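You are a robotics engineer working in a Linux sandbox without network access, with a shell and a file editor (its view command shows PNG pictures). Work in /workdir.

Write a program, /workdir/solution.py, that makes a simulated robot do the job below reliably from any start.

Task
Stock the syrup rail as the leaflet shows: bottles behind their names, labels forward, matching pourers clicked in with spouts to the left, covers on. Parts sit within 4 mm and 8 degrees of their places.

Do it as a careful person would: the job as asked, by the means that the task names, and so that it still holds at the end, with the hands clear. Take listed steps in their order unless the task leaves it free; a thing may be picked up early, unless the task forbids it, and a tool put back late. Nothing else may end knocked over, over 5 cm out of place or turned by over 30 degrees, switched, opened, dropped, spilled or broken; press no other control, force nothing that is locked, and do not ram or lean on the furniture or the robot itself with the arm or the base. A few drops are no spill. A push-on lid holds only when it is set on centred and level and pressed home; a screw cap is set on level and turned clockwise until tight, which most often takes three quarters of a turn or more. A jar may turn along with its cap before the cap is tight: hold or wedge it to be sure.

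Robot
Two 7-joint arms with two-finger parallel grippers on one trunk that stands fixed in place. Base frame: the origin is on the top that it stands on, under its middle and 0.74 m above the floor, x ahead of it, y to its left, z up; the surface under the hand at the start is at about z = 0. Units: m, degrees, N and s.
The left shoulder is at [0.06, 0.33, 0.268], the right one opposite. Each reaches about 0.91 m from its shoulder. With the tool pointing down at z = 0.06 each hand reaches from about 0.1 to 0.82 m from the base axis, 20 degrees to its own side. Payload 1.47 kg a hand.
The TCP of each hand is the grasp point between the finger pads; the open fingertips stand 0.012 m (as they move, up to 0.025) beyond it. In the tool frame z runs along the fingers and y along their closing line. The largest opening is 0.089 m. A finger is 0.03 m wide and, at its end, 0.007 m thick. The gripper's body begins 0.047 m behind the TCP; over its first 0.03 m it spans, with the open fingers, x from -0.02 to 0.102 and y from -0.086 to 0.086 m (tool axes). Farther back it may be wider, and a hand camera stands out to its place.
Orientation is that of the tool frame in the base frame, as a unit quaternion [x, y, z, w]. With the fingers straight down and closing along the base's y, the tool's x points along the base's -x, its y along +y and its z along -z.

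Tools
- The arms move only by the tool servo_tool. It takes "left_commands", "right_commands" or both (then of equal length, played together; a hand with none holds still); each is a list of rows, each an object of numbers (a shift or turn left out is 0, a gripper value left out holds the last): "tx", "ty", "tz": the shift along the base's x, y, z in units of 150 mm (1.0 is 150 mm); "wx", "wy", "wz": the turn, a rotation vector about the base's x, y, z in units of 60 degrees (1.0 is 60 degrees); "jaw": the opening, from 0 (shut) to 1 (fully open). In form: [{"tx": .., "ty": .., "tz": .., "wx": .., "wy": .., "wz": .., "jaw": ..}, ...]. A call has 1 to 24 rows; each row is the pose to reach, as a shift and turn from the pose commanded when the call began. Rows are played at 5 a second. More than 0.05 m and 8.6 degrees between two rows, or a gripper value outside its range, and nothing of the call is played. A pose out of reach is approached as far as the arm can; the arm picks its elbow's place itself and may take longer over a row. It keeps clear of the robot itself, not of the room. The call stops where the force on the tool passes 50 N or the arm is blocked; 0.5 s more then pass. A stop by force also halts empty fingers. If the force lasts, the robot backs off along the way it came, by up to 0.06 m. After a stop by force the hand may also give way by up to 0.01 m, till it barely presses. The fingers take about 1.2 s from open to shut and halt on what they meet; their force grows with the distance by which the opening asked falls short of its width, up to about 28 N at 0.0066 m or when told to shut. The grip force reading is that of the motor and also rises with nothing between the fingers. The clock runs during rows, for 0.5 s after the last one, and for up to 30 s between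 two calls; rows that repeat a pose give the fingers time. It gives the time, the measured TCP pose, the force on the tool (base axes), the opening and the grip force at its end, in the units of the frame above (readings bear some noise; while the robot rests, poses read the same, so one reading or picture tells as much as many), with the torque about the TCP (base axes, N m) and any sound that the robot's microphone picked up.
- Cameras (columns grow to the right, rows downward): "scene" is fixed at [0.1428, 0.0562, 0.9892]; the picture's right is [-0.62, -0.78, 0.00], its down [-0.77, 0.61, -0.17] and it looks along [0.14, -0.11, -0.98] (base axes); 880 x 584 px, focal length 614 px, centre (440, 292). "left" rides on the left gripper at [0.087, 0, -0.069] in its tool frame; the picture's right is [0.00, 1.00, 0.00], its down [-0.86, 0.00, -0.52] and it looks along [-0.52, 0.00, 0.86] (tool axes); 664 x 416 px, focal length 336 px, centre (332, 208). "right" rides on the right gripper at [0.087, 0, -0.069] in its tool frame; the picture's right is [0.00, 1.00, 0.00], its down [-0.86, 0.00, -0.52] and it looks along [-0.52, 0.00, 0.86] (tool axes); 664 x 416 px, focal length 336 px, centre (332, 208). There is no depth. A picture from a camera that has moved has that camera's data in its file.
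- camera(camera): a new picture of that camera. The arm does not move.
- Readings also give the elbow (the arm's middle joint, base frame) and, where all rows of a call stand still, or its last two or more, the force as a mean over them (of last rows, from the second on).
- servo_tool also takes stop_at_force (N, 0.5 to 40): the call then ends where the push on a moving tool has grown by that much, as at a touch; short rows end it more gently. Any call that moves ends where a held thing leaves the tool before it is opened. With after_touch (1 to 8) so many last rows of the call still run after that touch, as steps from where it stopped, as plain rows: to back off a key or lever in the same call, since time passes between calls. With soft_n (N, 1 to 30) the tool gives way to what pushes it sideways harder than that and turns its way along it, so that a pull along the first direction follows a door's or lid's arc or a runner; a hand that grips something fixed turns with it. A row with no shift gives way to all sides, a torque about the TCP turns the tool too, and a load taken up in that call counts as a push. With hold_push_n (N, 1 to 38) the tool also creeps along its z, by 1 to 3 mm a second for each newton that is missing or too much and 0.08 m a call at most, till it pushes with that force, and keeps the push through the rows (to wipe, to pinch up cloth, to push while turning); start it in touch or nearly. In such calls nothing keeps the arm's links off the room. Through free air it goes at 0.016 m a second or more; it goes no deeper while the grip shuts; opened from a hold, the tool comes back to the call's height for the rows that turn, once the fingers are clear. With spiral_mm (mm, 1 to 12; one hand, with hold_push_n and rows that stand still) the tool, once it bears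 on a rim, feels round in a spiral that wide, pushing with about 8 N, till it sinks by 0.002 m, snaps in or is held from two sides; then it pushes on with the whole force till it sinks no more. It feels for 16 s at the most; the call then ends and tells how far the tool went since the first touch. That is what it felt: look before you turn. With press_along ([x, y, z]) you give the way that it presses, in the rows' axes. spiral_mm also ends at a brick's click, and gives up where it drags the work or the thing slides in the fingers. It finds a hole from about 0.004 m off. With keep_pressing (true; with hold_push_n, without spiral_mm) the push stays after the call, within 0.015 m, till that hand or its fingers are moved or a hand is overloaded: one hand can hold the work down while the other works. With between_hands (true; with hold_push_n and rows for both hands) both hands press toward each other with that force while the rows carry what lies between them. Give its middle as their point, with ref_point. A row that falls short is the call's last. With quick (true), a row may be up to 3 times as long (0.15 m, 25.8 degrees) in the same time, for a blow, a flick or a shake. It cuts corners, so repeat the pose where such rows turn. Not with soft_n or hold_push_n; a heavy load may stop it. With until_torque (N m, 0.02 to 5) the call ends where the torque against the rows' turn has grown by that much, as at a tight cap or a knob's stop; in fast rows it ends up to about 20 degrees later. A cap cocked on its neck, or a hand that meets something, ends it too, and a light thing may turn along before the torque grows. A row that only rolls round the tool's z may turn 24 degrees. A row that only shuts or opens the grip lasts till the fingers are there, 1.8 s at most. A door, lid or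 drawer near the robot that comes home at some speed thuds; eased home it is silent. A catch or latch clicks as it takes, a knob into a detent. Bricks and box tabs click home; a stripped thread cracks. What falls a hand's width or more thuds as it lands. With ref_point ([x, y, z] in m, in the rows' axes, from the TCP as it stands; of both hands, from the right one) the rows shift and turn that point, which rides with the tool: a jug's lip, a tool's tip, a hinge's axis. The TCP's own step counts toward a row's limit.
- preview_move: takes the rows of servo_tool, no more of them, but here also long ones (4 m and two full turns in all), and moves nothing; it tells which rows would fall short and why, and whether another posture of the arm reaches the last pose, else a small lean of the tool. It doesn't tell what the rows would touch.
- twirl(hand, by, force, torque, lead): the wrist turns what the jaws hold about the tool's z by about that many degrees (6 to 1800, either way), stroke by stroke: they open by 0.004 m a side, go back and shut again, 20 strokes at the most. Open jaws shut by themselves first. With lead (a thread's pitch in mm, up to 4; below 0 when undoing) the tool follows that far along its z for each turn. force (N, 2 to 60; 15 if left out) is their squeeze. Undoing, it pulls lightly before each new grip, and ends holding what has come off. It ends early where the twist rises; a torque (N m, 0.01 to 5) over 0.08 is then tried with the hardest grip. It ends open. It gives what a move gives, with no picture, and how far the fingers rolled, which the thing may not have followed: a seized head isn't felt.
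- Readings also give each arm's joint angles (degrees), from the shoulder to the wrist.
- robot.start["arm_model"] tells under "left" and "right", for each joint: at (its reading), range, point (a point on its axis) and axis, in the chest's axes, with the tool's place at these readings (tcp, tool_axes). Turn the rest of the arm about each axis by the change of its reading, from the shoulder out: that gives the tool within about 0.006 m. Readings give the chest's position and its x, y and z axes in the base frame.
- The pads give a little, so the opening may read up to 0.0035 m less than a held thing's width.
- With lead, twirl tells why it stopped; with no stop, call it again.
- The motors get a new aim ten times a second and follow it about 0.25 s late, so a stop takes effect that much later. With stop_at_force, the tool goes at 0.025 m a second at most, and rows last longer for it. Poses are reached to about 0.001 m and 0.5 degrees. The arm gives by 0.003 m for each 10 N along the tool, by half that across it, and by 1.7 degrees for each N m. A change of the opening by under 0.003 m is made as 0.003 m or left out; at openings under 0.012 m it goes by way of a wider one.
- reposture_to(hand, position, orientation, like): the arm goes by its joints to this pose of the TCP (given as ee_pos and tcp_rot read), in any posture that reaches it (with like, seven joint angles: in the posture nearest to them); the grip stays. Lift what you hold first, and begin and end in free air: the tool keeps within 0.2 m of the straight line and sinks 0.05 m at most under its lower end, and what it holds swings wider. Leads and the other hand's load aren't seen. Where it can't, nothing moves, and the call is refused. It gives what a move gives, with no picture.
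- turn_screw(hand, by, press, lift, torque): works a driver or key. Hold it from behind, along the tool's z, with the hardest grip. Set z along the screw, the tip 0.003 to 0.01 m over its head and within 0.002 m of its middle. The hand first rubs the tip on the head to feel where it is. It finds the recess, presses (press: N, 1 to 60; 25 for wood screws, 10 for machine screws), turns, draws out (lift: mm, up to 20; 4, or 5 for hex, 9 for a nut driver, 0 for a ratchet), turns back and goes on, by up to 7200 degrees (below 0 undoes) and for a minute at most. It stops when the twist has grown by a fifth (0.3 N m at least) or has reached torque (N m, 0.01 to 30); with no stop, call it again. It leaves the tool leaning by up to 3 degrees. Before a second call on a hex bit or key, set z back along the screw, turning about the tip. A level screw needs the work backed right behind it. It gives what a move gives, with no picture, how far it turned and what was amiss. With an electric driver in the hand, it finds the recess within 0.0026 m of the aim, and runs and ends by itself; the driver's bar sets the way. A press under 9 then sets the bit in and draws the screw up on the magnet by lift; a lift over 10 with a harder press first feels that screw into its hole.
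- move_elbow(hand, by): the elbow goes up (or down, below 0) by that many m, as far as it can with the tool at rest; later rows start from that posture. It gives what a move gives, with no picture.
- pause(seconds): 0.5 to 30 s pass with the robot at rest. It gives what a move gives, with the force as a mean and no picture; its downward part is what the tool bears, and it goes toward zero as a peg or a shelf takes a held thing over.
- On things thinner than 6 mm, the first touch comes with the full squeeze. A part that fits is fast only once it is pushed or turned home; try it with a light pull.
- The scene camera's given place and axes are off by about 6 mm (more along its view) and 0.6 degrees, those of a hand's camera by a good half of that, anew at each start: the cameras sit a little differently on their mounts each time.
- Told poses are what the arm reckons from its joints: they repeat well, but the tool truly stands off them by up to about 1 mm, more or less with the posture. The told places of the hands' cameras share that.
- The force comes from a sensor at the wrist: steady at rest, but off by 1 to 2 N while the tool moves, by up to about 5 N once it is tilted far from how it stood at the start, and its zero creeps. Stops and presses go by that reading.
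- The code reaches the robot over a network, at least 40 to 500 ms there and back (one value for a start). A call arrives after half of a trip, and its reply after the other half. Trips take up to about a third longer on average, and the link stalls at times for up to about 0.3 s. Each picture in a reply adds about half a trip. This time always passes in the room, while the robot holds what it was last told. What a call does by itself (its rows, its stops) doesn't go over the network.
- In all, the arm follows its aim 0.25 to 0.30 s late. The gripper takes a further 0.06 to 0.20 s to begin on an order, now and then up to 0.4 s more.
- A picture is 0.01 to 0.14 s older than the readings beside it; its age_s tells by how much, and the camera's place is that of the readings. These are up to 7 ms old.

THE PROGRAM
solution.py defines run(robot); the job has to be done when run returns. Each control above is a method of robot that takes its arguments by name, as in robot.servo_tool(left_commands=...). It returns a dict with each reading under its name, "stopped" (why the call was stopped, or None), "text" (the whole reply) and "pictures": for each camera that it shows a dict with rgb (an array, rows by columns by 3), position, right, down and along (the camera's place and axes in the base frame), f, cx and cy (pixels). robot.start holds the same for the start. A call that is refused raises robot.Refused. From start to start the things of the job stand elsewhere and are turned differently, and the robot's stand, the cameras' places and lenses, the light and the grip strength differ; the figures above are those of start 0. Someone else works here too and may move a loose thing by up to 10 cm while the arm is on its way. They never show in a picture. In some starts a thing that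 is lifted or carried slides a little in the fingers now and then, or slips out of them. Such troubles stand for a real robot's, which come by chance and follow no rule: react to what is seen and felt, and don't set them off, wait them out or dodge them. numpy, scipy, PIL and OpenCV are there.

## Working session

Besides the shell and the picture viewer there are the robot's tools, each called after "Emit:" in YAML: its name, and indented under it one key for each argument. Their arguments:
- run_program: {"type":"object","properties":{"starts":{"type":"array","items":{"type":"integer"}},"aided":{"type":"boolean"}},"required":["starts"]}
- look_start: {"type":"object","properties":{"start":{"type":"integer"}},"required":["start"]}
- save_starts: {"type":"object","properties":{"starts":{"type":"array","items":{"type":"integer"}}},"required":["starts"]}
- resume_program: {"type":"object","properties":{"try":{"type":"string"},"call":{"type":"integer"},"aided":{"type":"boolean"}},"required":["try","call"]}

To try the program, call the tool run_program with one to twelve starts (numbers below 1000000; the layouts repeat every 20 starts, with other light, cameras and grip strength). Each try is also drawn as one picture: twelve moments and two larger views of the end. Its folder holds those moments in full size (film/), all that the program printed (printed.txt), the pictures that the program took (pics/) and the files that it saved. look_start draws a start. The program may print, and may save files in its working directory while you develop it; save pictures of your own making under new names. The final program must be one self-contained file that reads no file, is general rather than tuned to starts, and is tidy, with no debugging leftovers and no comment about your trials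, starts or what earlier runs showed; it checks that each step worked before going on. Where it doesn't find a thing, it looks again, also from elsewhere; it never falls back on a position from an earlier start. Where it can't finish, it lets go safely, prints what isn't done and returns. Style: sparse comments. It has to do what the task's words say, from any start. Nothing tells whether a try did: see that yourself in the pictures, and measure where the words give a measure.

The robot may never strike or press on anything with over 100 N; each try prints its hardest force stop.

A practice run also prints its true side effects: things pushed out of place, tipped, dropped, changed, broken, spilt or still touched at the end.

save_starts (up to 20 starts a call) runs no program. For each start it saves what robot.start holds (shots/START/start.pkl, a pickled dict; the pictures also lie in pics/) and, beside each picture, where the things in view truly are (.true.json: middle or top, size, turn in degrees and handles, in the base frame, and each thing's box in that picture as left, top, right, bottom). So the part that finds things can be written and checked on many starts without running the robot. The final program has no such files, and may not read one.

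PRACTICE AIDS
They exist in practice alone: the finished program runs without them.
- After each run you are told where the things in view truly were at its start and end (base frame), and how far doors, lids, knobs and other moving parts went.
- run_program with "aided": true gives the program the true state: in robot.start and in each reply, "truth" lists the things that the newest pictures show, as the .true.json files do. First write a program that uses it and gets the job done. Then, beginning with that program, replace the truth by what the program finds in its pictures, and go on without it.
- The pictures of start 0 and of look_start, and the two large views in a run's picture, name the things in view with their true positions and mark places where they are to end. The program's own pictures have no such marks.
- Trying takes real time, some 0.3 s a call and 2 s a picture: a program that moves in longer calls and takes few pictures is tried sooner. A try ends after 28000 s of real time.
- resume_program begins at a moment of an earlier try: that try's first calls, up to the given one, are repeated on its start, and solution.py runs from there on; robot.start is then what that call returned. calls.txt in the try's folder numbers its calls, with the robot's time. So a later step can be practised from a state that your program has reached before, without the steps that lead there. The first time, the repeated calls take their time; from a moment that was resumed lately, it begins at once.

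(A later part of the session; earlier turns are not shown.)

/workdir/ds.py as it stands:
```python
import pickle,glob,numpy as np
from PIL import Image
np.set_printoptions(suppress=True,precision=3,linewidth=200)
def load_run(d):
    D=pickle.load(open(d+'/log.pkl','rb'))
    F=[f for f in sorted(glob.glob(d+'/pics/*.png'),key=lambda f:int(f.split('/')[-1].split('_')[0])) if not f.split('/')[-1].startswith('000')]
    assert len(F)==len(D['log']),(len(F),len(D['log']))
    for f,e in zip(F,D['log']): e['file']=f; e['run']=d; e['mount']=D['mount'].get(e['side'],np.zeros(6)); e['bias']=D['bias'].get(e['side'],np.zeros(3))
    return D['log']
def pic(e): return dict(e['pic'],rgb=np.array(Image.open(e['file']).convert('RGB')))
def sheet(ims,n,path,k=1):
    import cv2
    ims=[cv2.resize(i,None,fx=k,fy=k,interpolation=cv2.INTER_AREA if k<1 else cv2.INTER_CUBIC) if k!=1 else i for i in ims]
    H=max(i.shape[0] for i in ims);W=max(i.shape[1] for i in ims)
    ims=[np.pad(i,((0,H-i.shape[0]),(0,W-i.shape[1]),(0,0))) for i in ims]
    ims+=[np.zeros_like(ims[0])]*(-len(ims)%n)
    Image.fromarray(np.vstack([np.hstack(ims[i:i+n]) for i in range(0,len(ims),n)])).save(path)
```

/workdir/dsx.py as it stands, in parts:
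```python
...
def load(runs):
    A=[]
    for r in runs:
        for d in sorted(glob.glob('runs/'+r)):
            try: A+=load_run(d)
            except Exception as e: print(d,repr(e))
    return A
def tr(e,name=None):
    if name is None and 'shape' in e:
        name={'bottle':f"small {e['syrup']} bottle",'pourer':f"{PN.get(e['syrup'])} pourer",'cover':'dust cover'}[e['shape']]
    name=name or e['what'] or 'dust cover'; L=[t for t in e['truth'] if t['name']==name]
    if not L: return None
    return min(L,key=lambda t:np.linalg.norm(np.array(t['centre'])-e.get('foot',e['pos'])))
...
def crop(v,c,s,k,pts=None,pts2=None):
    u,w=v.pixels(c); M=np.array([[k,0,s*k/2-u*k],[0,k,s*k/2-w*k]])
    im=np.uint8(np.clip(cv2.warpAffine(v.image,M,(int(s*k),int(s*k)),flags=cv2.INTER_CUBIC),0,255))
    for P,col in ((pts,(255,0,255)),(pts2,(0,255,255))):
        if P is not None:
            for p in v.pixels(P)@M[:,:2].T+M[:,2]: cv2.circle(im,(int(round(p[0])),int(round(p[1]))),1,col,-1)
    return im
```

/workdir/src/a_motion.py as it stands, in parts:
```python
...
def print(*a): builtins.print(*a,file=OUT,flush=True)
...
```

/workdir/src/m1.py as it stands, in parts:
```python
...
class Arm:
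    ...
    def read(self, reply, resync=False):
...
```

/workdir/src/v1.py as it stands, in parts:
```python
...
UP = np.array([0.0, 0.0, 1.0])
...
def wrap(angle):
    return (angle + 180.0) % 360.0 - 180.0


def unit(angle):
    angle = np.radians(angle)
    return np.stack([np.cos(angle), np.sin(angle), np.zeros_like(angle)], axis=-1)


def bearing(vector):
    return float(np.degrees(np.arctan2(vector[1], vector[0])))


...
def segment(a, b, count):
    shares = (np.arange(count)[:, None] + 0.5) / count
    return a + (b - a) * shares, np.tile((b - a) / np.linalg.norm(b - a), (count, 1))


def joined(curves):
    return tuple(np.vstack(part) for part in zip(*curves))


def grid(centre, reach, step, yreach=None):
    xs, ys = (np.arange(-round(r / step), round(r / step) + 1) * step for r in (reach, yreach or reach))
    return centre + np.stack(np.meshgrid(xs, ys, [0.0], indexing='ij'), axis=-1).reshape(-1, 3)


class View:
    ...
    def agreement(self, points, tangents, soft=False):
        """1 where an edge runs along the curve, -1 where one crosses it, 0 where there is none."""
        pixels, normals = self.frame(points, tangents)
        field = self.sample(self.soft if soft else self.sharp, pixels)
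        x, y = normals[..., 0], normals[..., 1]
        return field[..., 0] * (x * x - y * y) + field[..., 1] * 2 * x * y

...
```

View /workdir/v/a.png

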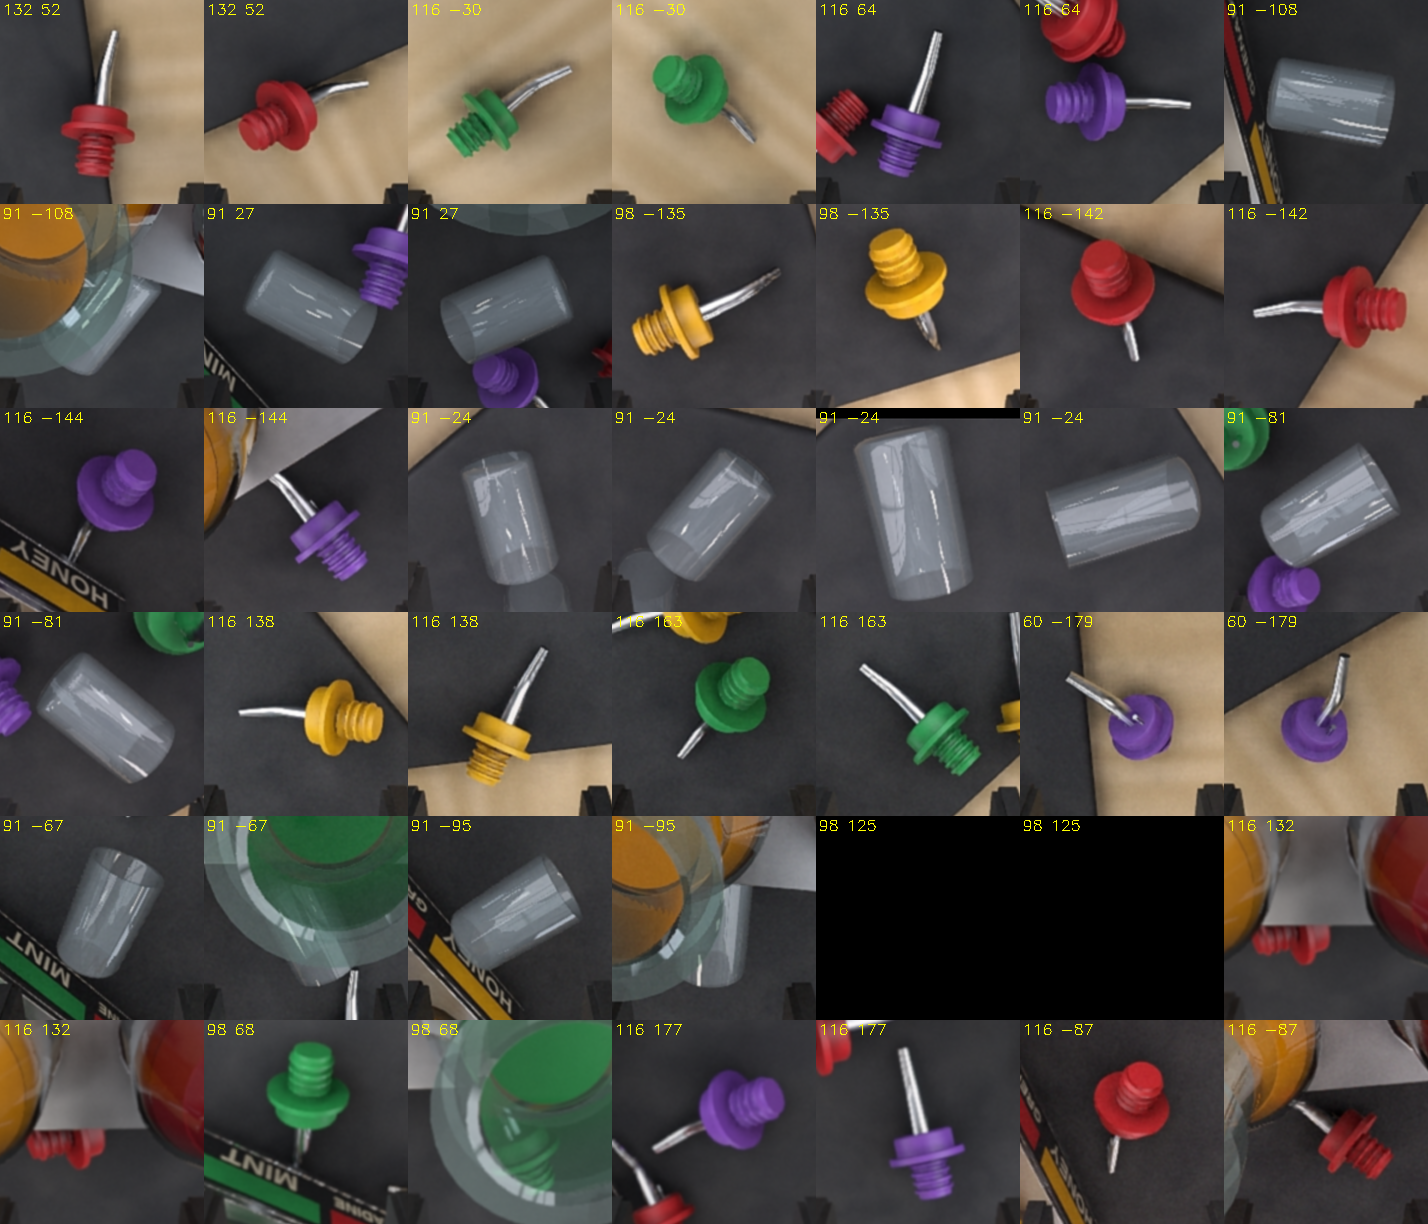

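```bash
cd /workdir && cat > src/v3.py <<'E'


# A shape that has fallen over. profile: (radius, height) corners of its turned outline; hub: the height on it
# where it is gripped; girth: its thickness there; tilts: the angles from upright at which it rests;
# skew: how far from square to its axis the fingers may close.
Fallen = namedtuple('Fallen', 'profile hub girth tilts skew')
FALLEN = {'bottle': Fallen([(0.025, 0.002), (0.025, 0.082), (0.012, 0.106), (0.012, 0.126), (0.0139, 0.127),
                            (0.0139, 0.136)], 0.045, 0.05, [90], 10),
          'pourer': Fallen([(0.0075, 0), (0.009, 0.003), (0.009, 0.0188), (0.0174, 0.0188), (0.0174, 0.0208),
                            (0.0132, 0.0208), (0.0132, 0.0299), (0.003, 0.0299), (0.003, 0.0515)],
                           0.02, 0.034, [60, 98, 116], 45),
          'cover': Fallen([(0.0155, 0), (0.015, 0.051), (0.012, 0.054)], 0.027, 0.034, [91], 90)}


def slanted(azimuth, tilt):
    return unit(float(azimuth)) * np.sin(np.radians(tilt)) + UP * np.cos(np.radians(tilt))


def contour(fallen, sight, axis, spacing):
    """Points, from the hub, and tangents of a turned shape's contour as seen from a direction."""
    sight = sight / np.linalg.norm(sight)
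    across = np.cross(axis, sight)
    sine = np.linalg.norm(across)
    across /= sine
    facing = np.cross(across, axis)
    corners = np.array(fallen.profile) - [0, fallen.hub]
    curves = []
    for radius, height in corners:
        angles = np.linspace(0, 2 * np.pi, int(6.3 * radius / spacing), endpoint=False)[:, None]
        curves.append((height * axis + radius * (np.cos(angles) * facing + np.sin(angles) * across),
                       np.cos(angles) * across - np.sin(angles) * facing))
    for side, (low, high) in product((-1, 1), zip(corners, corners[1:])):
        if high[1] - low[1] > spacing:
            ends = (height * axis + side * radius * across for radius, height in (low, high))
            curves.append(segment(*ends, int((high[1] - low[1]) / spacing)))
    points, tangents = joined(curves)

    discs = np.linspace(corners[:-1], corners[1:], 30).reshape(-1, 2)
    chords = np.sqrt(np.maximum((discs[:, 0] - 0.0005) ** 2 - (points @ across)[:, None] ** 2, 0))
    offsets = (points @ np.cross(sight, across))[:, None] - discs[:, 1] * sine
    shown = ~np.any(abs(offsets) < chords * max(abs(axis @ sight), 0.05) - 0.0003, axis=1)
    return points[shown], tangents[shown]


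def fallen_likeness(views, fallen, hubs, axis, rough=False):
    fits = []
    for view in views:
        sight = view.position - hubs.reshape(-1, 3).mean(axis=0)
        points, tangents = contour(fallen, sight, axis, fallen.girth / (8 if rough else 20))
        fits.append(view.agreement(hubs[..., None, :] + points, tangents, soft=rough).mean(axis=-1))
    return np.mean(fits, axis=0)


def locate_fallen(views, fallen, near, reach):
    """The hub and axis of a fallen shape within reach of a guess, and how well it fits there."""
    def best(hubs, azimuths, tilts, rough):
        fits = {lie: fallen_likeness(views, fallen, hubs, slanted(*lie), rough) for lie in product(azimuths, tilts)}
        lie = max(fits, key=lambda lie: fits[lie].max())
        return float(fits[lie].max()), hubs[np.argmax(fits[lie])], *lie

    def refined(fit, hub, azimuth, tilt):
        depths = (-0.003, 0, 0.003) if len(views) > 1 else (0,)
        hubs = np.vstack([grid(hub + depth * UP, 0.002, 0.0007) for depth in depths])
        return best(hubs, azimuth + np.arange(-6, 7, 3), tilt + np.array([-7, 0, 7]) * (len(fallen.tilts) > 1), False)

    depths = (-0.012, -0.006, 0, 0.006, 0.012) if len(views) > 1 else (0,)
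    hubs = np.vstack([grid(near + depth * UP, reach, 0.002) for depth in depths])
    found = [best(hubs, start + np.arange(0, 90, 10), fallen.tilts, True) for start in (0, 90, 180, 270)]
    fit, hub, azimuth, tilt = max((refined(*entry) for entry in found), key=lambda entry: entry[0])
    return hub, slanted(azimuth, tilt), fit
E
cat > t.py <<'E'
from dsx import *
from itertools import product
exec(open('src/v3.py').read())
A=load(['026*'])
G={}
for e in A:
    if e['tag']=='close' and tr(e) and tr(e)['tilt']>10: G.setdefault((e['run'],tuple(e['foot'])),[]).append(e)
ims=[]
for k,L in G.items():
    e=L[0]; t=tr(e); c=np.array(t['centre'])+e['bias']; V=[view(x) for x in L]; F=FALLEN[e['shape']]
    surf=0.012 if c[2]>0.0195 else 0
    t0=time.time(); hub,axis,fit=locate_fallen(V,F,np.r_[c[:2],surf+F.girth/2],0.016 if e['shape']=='pourer' else 0.008)
    mid=hub+axis*((0.035 if e['shape']=='pourer' else 0.027)-F.hub)
    print(e['run'][-3:],e['shape'],'fit %.2f'%fit,[round(float(fallen_likeness([v],F,hub,axis)),2) for v in V],'tilt',round(np.degrees(np.arccos(axis[2]))),t['tilt'],'az-yaw',round(wrap(bearing(axis)-t['yaw'])),'err',(mid-c)*1e3,'z',round(hub[2],4),'%.1fs'%(time.time()-t0))
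    for v in V: ims.append(crop(v,c,170,1.2,hub+contour(F,v.position-hub,axis,F.girth/20)[0],np.array([hub+axis*.04])))
sheet(ims[:42],7,'v/a.png')
E
python3 t.py
```

```text
220 pourer fit 0.51 [0.41, 0.6] tilt 53 132 az-yaw -58 err [17.914 11.348 23.027] z 0.032 3.1s
220 pourer fit 0.64 [0.51, 0.77] tilt 123 116 az-yaw -160 err [ 1.611  0.885 -1.17 ] z 0.017 3.8s
220 pourer fit 0.56 [0.4, 0.72] tilt 116 116 az-yaw 143 err [-0.012 -0.121  0.424] z 0.029 3.2s
220 cover fit 0.53 [0.6, 0.47] tilt 91 91 az-yaw 88 err [-0.7 -0.7  3. ] z 0.032 0.6s
220 cover fit 0.75 [0.78, 0.72] tilt 91 91 az-yaw -90 err [0.  1.3 0. ] z 0.029 0.6s
222 pourer fit 0.58 [0.42, 0.74] tilt 98 98 az-yaw -45 err [ 0.446 -0.7    2.912] z 0.032 3.1s
222 pourer fit 0.70 [0.68, 0.72] tilt 116 116 az-yaw -178 err [ 0.328 -0.034  0.424] z 0.029 4.1s
222 pourer fit 0.58 [0.72, 0.43] tilt 123 116 az-yaw 160 err [-1.307  0.168 -1.17 ] z 0.029 4.6s
222 cover fit 0.82 [0.85, 0.79] tilt 91 91 az-yaw -89 err [1.3 2.  0. ] z 0.029 0.8s
222 cover fit 0.68 [0.64, 0.71] tilt 91 91 az-yaw -90 err [0.7 0.6 0. ] z 0.029 0.8s
222 cover fit 0.78 [0.74, 0.83] tilt 91 91 az-yaw 88 err [-1.3  0.   3. ] z 0.032 0.8s
224 pourer fit 0.57 [0.73, 0.41] tilt 116 116 az-yaw -175 err [-0.533 -0.114  0.424] z 0.029 4.2s
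224 pourer fit 0.53 [0.61, 0.46] tilt 123 116 az-yaw -157 err [-2.189  2.015 -4.17 ] z 0.026 3.6s
224 pourer fit 0.77 [0.76, 0.78] tilt 60 60 az-yaw 125 err [-1.064  1.591 -2.5  ] z 0.014 3.9s
224 cover fit 0.56 [0.79, 0.33] tilt 91 91 az-yaw 90 err [-2.   1.4  1. ] z 0.029 1.0s
224 cover fit 0.51 [0.67, 0.36] tilt 91 91 az-yaw 95 err [-2.  -0.7  0. ] z 0.029 1.0s
227 pourer fit 0.00 [0.0, 0.0] tilt 53 98 az-yaw -131 err [ -6.186 -19.352  -3.973] z 0.014 4.9s
227 pourer fit 0.44 [0.43, 0.44] tilt 67 116 az-yaw 165 err [ 7.569  0.997 18.861] z 0.035 4.7s
227 pourer fit 0.47 [0.77, 0.17] tilt 105 98 az-yaw -42 err [-2.977 -1.648  4.118] z 0.035 4.5s
227 pourer fit 0.56 [0.72, 0.4] tilt 116 116 az-yaw -164 err [-0.264 -0.967  0.424] z 0.029 4.6s
229 pourer fit 0.59 [0.72, 0.47] tilt 123 116 az-yaw 147 err [-2.41  -0.405 -1.17 ] z 0.029 4.5s
229 pourer fit 0.68 [0.61, 0.76] tilt 60 60 az-yaw -131 err [-0.381 -0.058  0.5  ] z 0.029 4.4s
```

View /workdir/v/a.png

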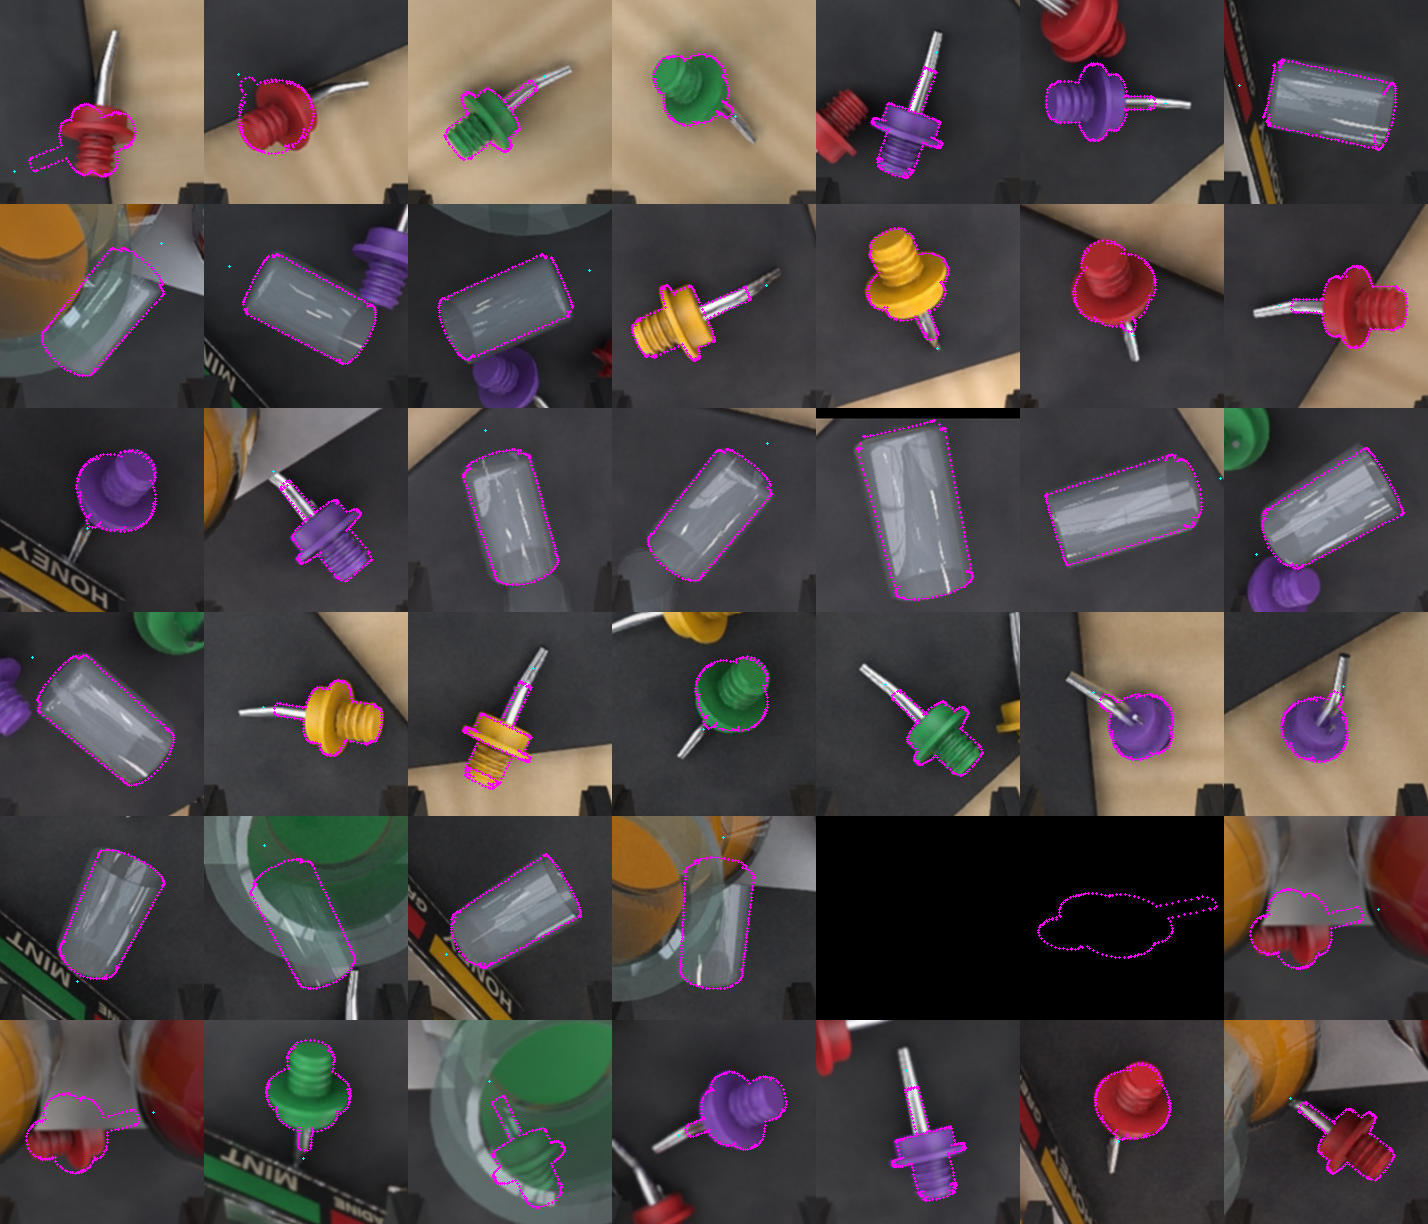

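```bash
cd /workdir; wc -l src/*.py; cat build.py; cat src/v1.py
```

```text
  217 src/a_aided.py
   90 src/a_motion.py
  103 src/dev.py
  463 src/j1.py
  181 src/m1.py
   32 src/probe1.py
   34 src/probe2.py
  338 src/v1.py
   68 src/v2.py
   70 src/v3.py
   10 src/x_bottles.py
   17 src/x_cov.py
   60 src/x_drop.py
   29 src/x_hang.py
   10 src/x_prep.py
   16 src/x_t.py
 1738 total
import sys
src=''.join(open(f'src/{n}.py').read() for n in ('v1','v2','m1','j1'))
if sys.argv[1]=='final':
    src=''.join(l for l in src.splitlines(True) if not l.rstrip().endswith('#DEV'))
else:
    src+=''.join(open(f'src/{n}.py').read() for n in ['dev']+sys.argv[2:])
open('solution.py','w').write(src); compile(src,'solution.py','exec'); print(len(src.splitlines()),'lines')
"""Stock the syrup rail: bottles, then pourers, then covers, all with the left hand.

Lengths are in metres, angles in degrees. A thing's place is the middle of its foot.
"""
from collections import namedtuple
from contextlib import suppress
from itertools import chain, product

import cv2
import numpy as np
from scipy.optimize import least_squares, linear_sum_assignment
from scipy.spatial.transform import Rotation

UP = np.array([0.0, 0.0, 1.0])
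BOARD_TOP = 0.012
RAIL_TOP, RAIL_LENGTH, RAIL_WIDTH = 0.062, 0.2922, 0.0679
HOLE_RADIUS, HOLE_PITCH = 0.0259, 0.070

# Hue, hue tolerance and least saturation of each syrup and its pourer, in the leaflet's order.
SYRUPS = {'honey': (38, 16, 0.54), 'grenadine': (-2, 18, 0.36),
          'mint': (138, 35, 0.26), 'violet': (262, 30, 0.26)}

# rims: (radius, height, angles from and to, either side of the camera); walls: (radius, from, to);
# tint: (radius, height) of rings that show the syrup's colour; bulk: (radius, top) for clearance;
# rest, entry, seat: the foot's height when loose, when it first meets its place, and when home;
# pinch, width: where it is gripped; least_fit: how well its outline must fit in a search.
Shape = namedtuple('Shape', 'name rims walls tint bulk rest entry seat pinch width least_fit')
BOTTLE = Shape('bottle',
               rims=[(0.0139, 0.1363, 0, 180), (0.0093, 0.1356, 0, 180), (0.025, 0.003, 0, 75)],
               walls=[(0.025, 0.008, 0.055)],
               tint=[(0.019, 0.088), (0.019, 0.078), (0.008, 0.05)],
               bulk=[(0.025, 0.1), (0.014, 0.136)],
               rest=BOARD_TOP, entry=RAIL_TOP, seat=0.020, pinch=0.127, width=0.0267, least_fit=0.4)
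POURER = Shape('pourer',
               rims=[(0.0174, 0.0188, 0, 75), (0.0174, 0.0208, 75, 120), (0.0132, 0.0299, 0, 150)],
               walls=[],
               tint=[(0.015, 0.0205), (0.009, 0.03)],
               bulk=[(0.018, 0.03), (0.0125, 0.07)],
               rest=0.016, entry=0.156, seat=0.138, pinch=0.0355, width=0.0267, least_fit=0.58)
COVER = Shape('cover',
              rims=[(0.0149, 0.0517, 0, 180), (0.0151, 0.0003, 0, 90)],
              walls=[(0.015, 0.005, 0.04)],
              tint=[],
              bulk=[(0.0175, 0.054)],
              rest=BOARD_TOP, entry=0.208, seat=0.159, pinch=0.039, width=0.0325, least_fit=0.58)
SQUEEZED_COVER = COVER._replace(walls=[], rims=[(0.0169, 0.0003, 0, 30), (0.0165, 0.0003, 30, 60),
                                                (0.0156, 0.0003, 60, 90), (0.0142, 0.0517, 60, 150)])
SEATED_COVER = COVER._replace(rims=[(0.0159, 0.0517, 30, 90), (0.015, 0.0517, 90, 180)], walls=[(0.0155, 0.015, 0.05)])


def wrap(angle):
    return (angle + 180.0) % 360.0 - 180.0


def unit(angle):
    angle = np.radians(angle)
    return np.stack([np.cos(angle), np.sin(angle), np.zeros_like(angle)], axis=-1)


def bearing(vector):
    return float(np.degrees(np.arctan2(vector[1], vector[0])))


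def apart(a, b):
    return np.linalg.norm((np.asarray(a) - b)[..., :2], axis=-1)


def ramp(value, low, high):
    return np.clip((value - low) / (high - low), 0.0, 1.0)


def arc(centre, radius, angles):
    return centre + radius * unit(angles), unit(angles + 90)


def segment(a, b, count):
    shares = (np.arange(count)[:, None] + 0.5) / count
    return a + (b - a) * shares, np.tile((b - a) / np.linalg.norm(b - a), (count, 1))


def joined(curves):
    return tuple(np.vstack(part) for part in zip(*curves))


def grid(centre, reach, step, yreach=None):
    xs, ys = (np.arange(-round(r / step), round(r / step) + 1) * step for r in (reach, yreach or reach))
    return centre + np.stack(np.meshgrid(xs, ys, [0.0], indexing='ij'), axis=-1).reshape(-1, 3)


class View:
    """A picture with its camera, whose told place is corrected by a mount error."""

    def __init__(self, picture, mount):
        u, _, v = np.linalg.svd(np.column_stack([picture['right'], picture['down'], picture['along']]))
        self.told = np.array(picture['position'], float), u @ v
        self.focal = picture['f']
        self.middle = np.array([picture['cx'], picture['cy']]) - 0.5
        self.remount(mount)

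        self.image = cv2.GaussianBlur(picture['rgb'].astype(np.float32), (0, 0), 0.8)
        self.size = np.array(self.image.shape[1::-1])
        gx, gy = (cv2.Sobel(self.image, cv2.CV_32F, *order, scale=0.25) for order in ((1, 0), (0, 1)))
        xx, yy, xy = (cv2.GaussianBlur(g.sum(axis=2), (0, 0), 0.7) for g in (gx * gx, gy * gy, gx * gy))
        self.grain = max(1.5, float(np.sqrt(np.percentile(xx + yy, 25))))
        self.sharp = np.dstack([xx - yy, 2 * xy]) / (xx + yy + (2.5 * self.grain) ** 2)[..., None]
        self.soft = cv2.GaussianBlur(self.sharp, (0, 0), 1.2)

        hue, saturation, value = cv2.split(cv2.cvtColor(self.image / 255, cv2.COLOR_RGB2HSV))
        self.tints = {syrup: (ramp(-abs(wrap(hue - middle)), -spread - 6, -spread + 6) * ramp(value, 0.06, 0.14)
                              * ramp(saturation, least - 0.07, least + 0.07)).astype(np.float32)
                      for syrup, (middle, spread, least) in SYRUPS.items()}

    def remount(self, mount):
        position, axes = self.told
        self.position = position + axes @ mount[:3]
        self.axes = axes @ Rotation.from_rotvec(mount[3:]).as_matrix()

    def pixels(self, points):
        local = (points - self.position) @ self.axes
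        return self.middle + self.focal * local[..., :2] / np.maximum(local[..., 2:], 1e-3)

    def shows(self, points, border=4):
        pixels = self.pixels(points)
        return np.all((pixels > border) & (pixels < self.size - 1 - border), axis=-1)

    def sample(self, layer, pixels):
        flat = pixels.reshape(-1, 2).astype(np.float32)
        padded = np.pad(flat, ((0, -len(flat) % 1024), (0, 0))).reshape(-1, 1024, 2)
        values = cv2.remap(layer, padded, None, cv2.INTER_LINEAR)
        return values.reshape(-1, *layer.shape[2:])[:len(flat)].reshape(pixels.shape[:-1] + layer.shape[2:])

    def frame(self, points, tangents):
        """Pixels of curve points, and the curve's normals there."""
        pixels = self.pixels(points)
        along = self.pixels(points + 1e-4 * tangents) - pixels
        return pixels, along[..., ::-1] * [-1, 1] / (np.linalg.norm(along, axis=-1, keepdims=True) + 1e-12)

    def agreement(self, points, tangents, soft=False):
        """1 where an edge runs along the curve, -1 where one crosses it, 0 where there is none."""
        pixels, normals = self.frame(points, tangents)
        field = self.sample(self.soft if soft else self.sharp, pixels)
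        x, y = normals[..., 0], normals[..., 1]
        return field[..., 0] * (x * x - y * y) + field[..., 1] * 2 * x * y

    def edges(self, points, tangents, window):
        """The strongest edge within so many pixels across each curve point, its normal and weight."""
        pixels, normals = self.frame(points, tangents)
        offsets = np.arange(-window - 1, window + 1.01, 0.5)
        across = pixels[:, None] + normals[:, None] * offsets[:, None]
        along = (normals[:, ::-1] * [1, -1])[:, None]
        profile = sum(self.sample(self.image, across + k * along) for k in range(-2, 3)) / 5
        slope = 2 * np.linalg.norm(profile[:, 2:] - profile[:, :-2], axis=2)
        best = np.argmax(slope[:, 1:-1], axis=1) + 1
        before, peak, after = (slope[np.arange(len(best)), best + k] for k in (-1, 0, 1))
        shift = offsets[best + 1] + 0.25 * (before - after) / np.minimum(before - 2 * peak + after, -1e-6)
        clear = (peak >= np.maximum(before, after)) & self.shows(points, window + 4)
        weight = clear * ramp(peak, self.grain, 4 * self.grain)
        return pixels + normals * np.where(clear, shift, 0)[:, None], normals, weight


def snap(views, curves, guess, windows, prior=0.0):
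    """Adjust parameters till curves(view, parameters) lie on the edges that the views show."""
    value = guess = np.array(guess, float)
    for window in windows:
        found = [view.edges(*curves(view, value), window) for view in views]

        def misses(trial):
            parts = [prior * (trial - guess)]
            for view, (pixels, normals, weight) in zip(views, found):
                points = curves(view, trial)[0]
                parts.append(((view.pixels(points) - pixels) * normals).sum(axis=1) * weight)
            return np.concatenate(parts)

        value = least_squares(misses, value, loss='cauchy', f_scale=window / 4, x_scale=1e-3, max_nfev=20).x
    return value


def outline(shape, view, feet, spacing=7.5):
    """Points and tangents of the edges that a shape shows to a view, for one foot or many."""
    feet = feet[..., None, :]
    toward = view.position - feet
    facing = np.degrees(np.arctan2(toward[..., 1], toward[..., 0]))
    points, tangents = [], []
    for side in (-1, 1):
        for radius, height, start, end in shape.rims:
            angles = facing + side * np.arange(start + spacing / 2, end, spacing)
            points.append(feet + height * UP + radius * unit(angles))
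            tangents.append(unit(angles + 90))
        for radius, low, high in shape.walls:
            grazing = np.degrees(np.arccos(radius / np.maximum(apart(view.position, feet), radius)))
            heights = np.linspace(low, high, int(90 / spacing))[:, None]
            points.append(feet + radius * unit(facing + side * grazing) + heights * UP)
            tangents.append(np.broadcast_to(UP, points[-1].shape))
    return np.concatenate(points, axis=-2), np.concatenate(tangents, axis=-2)


def likeness(views, shape, feet, rough=False):
    """How well the shape's outline fits at each foot: 1 at best, about 0 by chance."""
    return np.mean([view.agreement(*outline(shape, view, feet, 22.5 if rough else 7.5), soft=rough).mean(axis=-1)
                    for view in views], axis=0)


def tinted(view, rings, feet, syrup):
    """The share of a syrup's colour on rings (radius, height) round each foot."""
    points = np.vstack([height * UP + radius * unit(np.arange(0.0, 360, 45)) for radius, height in rings])
    return view.sample(view.tints[syrup], view.pixels(feet[..., None, :] + points)).mean(axis=-1)


def peaks(places, scores, count, spacing):
    found, scores = [], scores.copy()
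    while len(found) < count and scores.max() > 0:
        found.append(places[np.argmax(scores)])
        scores[apart(places, found[-1]) < spacing] = 0
    return found


def locate(views, shape, near, reach, depths=(0.0,), free_height=True):
    """The shape's foot within reach of a guess, and how well it fits there."""
    feet = np.vstack([grid(near + depth * UP, reach, 0.0014) for depth in depths])
    rough = likeness(views, shape, feet, rough=True)
    feet = np.vstack([grid(foot, 0.0012, 0.0006) for foot in feet[np.argsort(-rough)[:8]]])
    foot = feet[np.argmax(likeness(views, shape, feet))]
    foot = snap(views, lambda view, at: outline(shape, view, at), foot, (2.5, 1.5),
                prior=np.array([1, 1, 300 if free_height else 3e4]))
    return foot, float(likeness(views, shape, foot))


def locate_held(view, shape, pads, heading):
    """The foot of a thing in the fingers, which may have slid down them, and how well it fits."""
    model = SQUEEZED_COVER if shape is COVER else shape
    fits = {slide: locate([view], model, pads - (shape.pinch + slide) * UP, 0.003, free_height=False)
            for slide in np.arange(0, 0.021, 0.004)}
    slide = max(fits, key=lambda slide: fits[slide][1] - 4 * slide)
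    foot, fit = fits[slide]
    # One view leaves the depth vague, so go along the ray to where the thing is under the pads.
    ray = foot + 0.7 * shape.pinch * UP - view.position
    off = (foot - pads) @ unit(heading)
    return foot - ray * min((off - np.clip(off, 0, 0.001)) / (ray @ unit(heading)), -slide / ray[2]), fit


def search(view, shape, middle, syrup=None):
    """The likeliest places of a loose thing round a middle, as (fit, foot), the best first."""
    feet = grid(np.r_[middle[:2], shape.rest], 0.3, 0.003, 0.45)
    feet = feet[view.shows(feet + shape.bulk[0][1] * UP, 8)]
    if not len(feet):
        return []
    if syrup is None:
        scores = np.concatenate([likeness([view], shape, part, rough=True)
                                 for part in np.array_split(feet, len(feet) // 4000 + 1)])
        guesses, reach = peaks(feet, scores, 8, 0.022), 0.003
    else:
        halo = [(shape.bulk[0][0] + 0.012, shape.tint[0][1])]
        scores = tinted(view, shape.tint, feet, syrup) - 0.6 * tinted(view, halo, feet, syrup) - 0.3
        guesses, reach = peaks(feet, scores, 5, 0.022), 0.014
    found = []
    for guess in guesses:
        foot, fit = locate([view], shape, guess, reach, free_height=False)
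        if syrup is None or tinted(view, shape.tint, foot, syrup) > 0.35:
            found.append((fit, foot))
    found.sort(key=lambda entry: -entry[0])
    return [entry for i, entry in enumerate(found) if all(apart(entry[1], f[1]) > 0.025 for f in found[:i])]


class Rail:
    """The rail's top: its middle, and the bearing from its front toward its back."""

    def __init__(self, x, y, turn):
        self.middle, self.turn = np.array([x, y, RAIL_TOP]), turn
        self.back, self.left = unit(turn), unit(turn + 90)

    def at(self, back, left):
        return self.middle + back * self.back + left * self.left

    def hole(self, slot):
        """The top of a hole; slots count from the left."""
        return self.at(0, (1.5 - slot) * HOLE_PITCH)

    def curves(self, slots=range(4), spacing=7.5):
        corners = [self.at(a * RAIL_WIDTH / 2, b * RAIL_LENGTH / 2)
                   for a, b in ((-1, -1), (1, -1), (1, 1), (-1, 1), (-1, -1))]
        sides = [segment(a, b, int(apart(a, b) * 1300 / spacing)) for a, b in zip(corners, corners[1:])]
        return joined(sides + [arc(self.hole(slot), HOLE_RADIUS, np.arange(0, 360, spacing)) for slot in slots])

    def fit(self, view, slots=range(4)):
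        points, tangents = self.curves(slots)
        return float(view.agreement(points, tangents).sum() / max(view.shows(points).sum(), 40))

    def names(self, view):
        """The slot of each syrup by the colours of the name plates, or None if they are not clear."""
        plate = (np.linspace(-0.018, 0.018, 9)[:, None, None] * self.left
                 + np.linspace(-0.018, -0.008, 4)[:, None] * UP - RAIL_WIDTH / 2 * self.back)
        shares = np.array([[view.sample(view.tints[syrup], view.pixels(self.hole(slot) + plate)).mean()
                            for slot in range(4)] for syrup in SYRUPS])
        rows, slots = linear_sum_assignment(shares, maximize=True)
        return dict(zip(SYRUPS, slots)) if np.sort(shares[rows, slots])[1] > 0.3 else None


def find_rail(view, slots=range(4)):
    """The likeliest rail in a view, and how well it fits."""
    step = 0.002
    xs, ys = np.arange(0.05, 0.7, step), np.arange(-0.55, 0.45, step)
    plane = np.stack(np.meshgrid(xs, ys, [RAIL_TOP], indexing='ij'), axis=-1)[:, :, 0]
    straight, slanted = (view.agreement(plane, unit(angle), soft=True).astype(np.float32) for angle in (0.0, 45.0))
    best = (-np.inf,)
    for turn in np.arange(-40, 40.1, 2):
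        points, tangents = Rail(0, 0, turn).curves(slots)
        rows, columns = (np.round(points[:, :2] / step).astype(int) + 80).T
        doubled = 2 * np.arctan2(tangents[:, 1], tangents[:, 0])
        scores = 0
        for layer, weights in ((straight, np.cos(doubled)), (slanted, np.sin(doubled))):
            kernel = np.zeros((161, 161), np.float32)
            np.add.at(kernel, (rows, columns), weights)
            scores = scores + cv2.filter2D(layer, -1, kernel, borderType=cv2.BORDER_CONSTANT)
        i, j = np.unravel_index(np.argmax(scores), scores.shape)
        best = max(best, (scores[i, j], xs[i], ys[j], turn))
    rail = refit_rail([view], Rail(*best[1:]), slots, (5, 3, 2))
    return rail, rail.fit(view, slots)


def refit_rail(views, rail, slots, windows):
    def placed(value):
        return Rail(value[0], value[1], np.degrees(value[2]))

    guess = [*rail.middle[:2], np.radians(rail.turn)]
    return placed(snap(views, lambda view, value: placed(value).curves(slots), guess, windows, prior=1.0))


def calibrate(views, rail):
    """The camera's mount error and the rail's place, from views of the empty rail."""
    def curves(view, value):
        view.remount(value[:6])
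        return Rail(value[6], value[7], np.degrees(value[8])).curves()

    guess = [0] * 6 + [*rail.middle[:2], np.radians(rail.turn)]
    value = snap(views, curves, guess, (14, 10, 6, 4, 2, 2), prior=10.0)
    for view in views:
        view.remount(value[:6])
    return value[:6], Rail(value[6], value[7], np.degrees(value[8]))
```

```bash
cd /workdir; cat src/v2.py src/v3.py
```

```text
def spout_outline(view, foot, angles):
    """Edges of a pourer's bent tube, its tip and its vent pin, for one spout bearing or many."""
    out = unit(np.asarray(angles, float))[..., None, :]
    bend, tip = foot + 0.0515 * UP, foot + 0.0683 * UP + 0.0094 * out
    along = (tip - bend) / np.linalg.norm(tip - bend, axis=-1, keepdims=True)
    shares = np.linspace(0.2, 0.95, 12)[:, None]
    spine = bend + (tip - bend) * shares
    across = np.cross(along, view.position - spine)
    across *= (0.003 - 0.0007 * shares) / np.linalg.norm(across, axis=-1, keepdims=True)
    ring = np.arange(0.0, 360, 30)
    curves = [(spine + across, along), (spine - across, along),
              arc(tip, 0.0022, ring), arc(foot + 0.0376 * UP - 0.0079 * out, 0.0012, ring)]
    return tuple(np.concatenate([np.broadcast_to(curve[k], spine.shape) for curve in curves], axis=-2) for k in (0, 1))


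def spout_bearing(views, foot, around=0.0, reach=180.0):
    """Where a pourer's spout points, and how well that fits."""
    angles = around + np.arange(-reach, reach, 2.0)
    scores = np.mean([view.agreement(*spout_outline(view, foot, angles)).mean(axis=-1) for view in views], axis=0)

    def curves(view, value):
        return joined([outline(POURER, view, value[:3], 15), spout_outline(view, value[:3], value[3] * 6000)])

    guess = [*foot, angles[np.argmax(scores)] / 6000]
    value = snap(views, curves, guess, (2, 1.5, 1.5), prior=np.array([500, 500, 3000, 1]))
    return float(wrap(value[3] * 6000)), float(scores.max())


def label_bearing(views, foot):
    """Where a bottle's label faces, and how many of its two ends were seen.

    The label is a pale field in a strongly coloured frame.
    """
    step, half = 0.5, 59.0
    angles = np.arange(0, 360, step)
    heights = np.r_[0.0512, np.linspace(0.0565, 0.0715, 9), 0.0772]
    points = foot + 0.0252 * unit(angles) + heights[:, None, None] * UP

    def rolled(values, by):
        return np.roll(values, -round(by / step), axis=-1)

    def contrast(a, b):
        return (a - b) / (a + b + 10)

    field, ends, slopes = np.zeros(len(angles)), np.zeros((2, len(angles))), np.zeros(len(angles))
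    for view in views:
        facing = abs(wrap(angles - bearing(view.position - foot)))
        weight = ramp(-facing, -62, -42) * view.shows(points).all(axis=0)
        pale = view.sample(view.image, view.pixels(points)).min(axis=-1)
        inner = np.percentile(pale[1:-1], 75, axis=0)
        framed = ramp(contrast(inner, np.maximum(pale[0], pale[-1])), 0.08, 0.22)
        field += weight * (framed - 0.4)
        band = pale[1:-1].mean(axis=0)
        for k, side in enumerate((-1, 1)):
            inside, border = rolled(band, -side * 3), rolled(band, side * 2.5)
            ending = rolled(framed, -side * 6) * (1 - rolled(framed, side * 6))
            ends[k] += rolled(weight * ending * ramp(contrast(inside, border), 0.05, 0.25), side * half)
            slopes += rolled(weight * contrast(rolled(band, -side), rolled(band, side)), side * half)
    covered = sum(rolled(field, by) for by in np.arange(-half, half, step)) * step
    best = np.argmax(covered + 15 * ends.sum(axis=0))
    near = (best + np.arange(-10, 11)) % len(angles)
    seen = int((ends[:, near].max(axis=1) > 0.4).sum())
    if seen:
        return float(wrap(angles[near[np.argmax(slopes[near])]])), seen
    likely = np.exp((covered - covered.max()) / 4)
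    return bearing(likely @ unit(angles)), 0


# A shape that has fallen over. profile: (radius, height) corners of its turned outline; hub: the height on it
# where it is gripped; girth: its thickness there; tilts: the angles from upright at which it rests;
# skew: how far from square to its axis the fingers may close.
Fallen = namedtuple('Fallen', 'profile hub girth tilts skew')
FALLEN = {'bottle': Fallen([(0.025, 0.002), (0.025, 0.082), (0.012, 0.106), (0.012, 0.126), (0.0139, 0.127),
                            (0.0139, 0.136)], 0.045, 0.05, [90], 10),
          'pourer': Fallen([(0.0075, 0), (0.009, 0.003), (0.009, 0.0188), (0.0174, 0.0188), (0.0174, 0.0208),
                            (0.0132, 0.0208), (0.0132, 0.0299), (0.003, 0.0299), (0.003, 0.0515)],
                           0.02, 0.034, [60, 98, 116], 45),
          'cover': Fallen([(0.0155, 0), (0.015, 0.051), (0.012, 0.054)], 0.027, 0.034, [91], 90)}


def slanted(azimuth, tilt):
    return unit(float(azimuth)) * np.sin(np.radians(tilt)) + UP * np.cos(np.radians(tilt))


def contour(fallen, sight, axis, spacing):
    """Points, from the hub, and tangents of a turned shape's contour as seen from a direction."""
    sight = sight / np.linalg.norm(sight)
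    across = np.cross(axis, sight)
    sine = np.linalg.norm(across)
    across /= sine
    facing = np.cross(across, axis)
    corners = np.array(fallen.profile) - [0, fallen.hub]
    curves = []
    for radius, height in corners:
        angles = np.linspace(0, 2 * np.pi, int(6.3 * radius / spacing), endpoint=False)[:, None]
        curves.append((height * axis + radius * (np.cos(angles) * facing + np.sin(angles) * across),
                       np.cos(angles) * across - np.sin(angles) * facing))
    for side, (low, high) in product((-1, 1), zip(corners, corners[1:])):
        if high[1] - low[1] > spacing:
            ends = (height * axis + side * radius * across for radius, height in (low, high))
            curves.append(segment(*ends, int((high[1] - low[1]) / spacing)))
    points, tangents = joined(curves)

    discs = np.linspace(corners[:-1], corners[1:], 30).reshape(-1, 2)
    chords = np.sqrt(np.maximum((discs[:, 0] - 0.0005) ** 2 - (points @ across)[:, None] ** 2, 0))
    offsets = (points @ np.cross(sight, across))[:, None] - discs[:, 1] * sine
    shown = ~np.any(abs(offsets) < chords * max(abs(axis @ sight), 0.05) - 0.0003, axis=1)
    return points[shown], tangents[shown]


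def fallen_likeness(views, fallen, hubs, axis, rough=False):
    fits = []
    for view in views:
        sight = view.position - hubs.reshape(-1, 3).mean(axis=0)
        points, tangents = contour(fallen, sight, axis, fallen.girth / (8 if rough else 20))
        fits.append(view.agreement(hubs[..., None, :] + points, tangents, soft=rough).mean(axis=-1))
    return np.mean(fits, axis=0)


def locate_fallen(views, fallen, near, reach):
    """The hub and axis of a fallen shape within reach of a guess, and how well it fits there."""
    def best(hubs, azimuths, tilts, rough):
        fits = {lie: fallen_likeness(views, fallen, hubs, slanted(*lie), rough) for lie in product(azimuths, tilts)}
        lie = max(fits, key=lambda lie: fits[lie].max())
        return float(fits[lie].max()), hubs[np.argmax(fits[lie])], *lie

    def refined(fit, hub, azimuth, tilt):
        depths = (-0.003, 0, 0.003) if len(views) > 1 else (0,)
        hubs = np.vstack([grid(hub + depth * UP, 0.002, 0.0007) for depth in depths])
        return best(hubs, azimuth + np.arange(-6, 7, 3), tilt + np.array([-7, 0, 7]) * (len(fallen.tilts) > 1), False)

    depths = (-0.012, -0.006, 0, 0.006, 0.012) if len(views) > 1 else (0,)
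    hubs = np.vstack([grid(near + depth * UP, reach, 0.002) for depth in depths])
    found = [best(hubs, start + np.arange(0, 90, 10), fallen.tilts, True) for start in (0, 90, 180, 270)]
    fit, hub, azimuth, tilt = max((refined(*entry) for entry in found), key=lambda entry: entry[0])
    return hub, slanted(azimuth, tilt), fit
```

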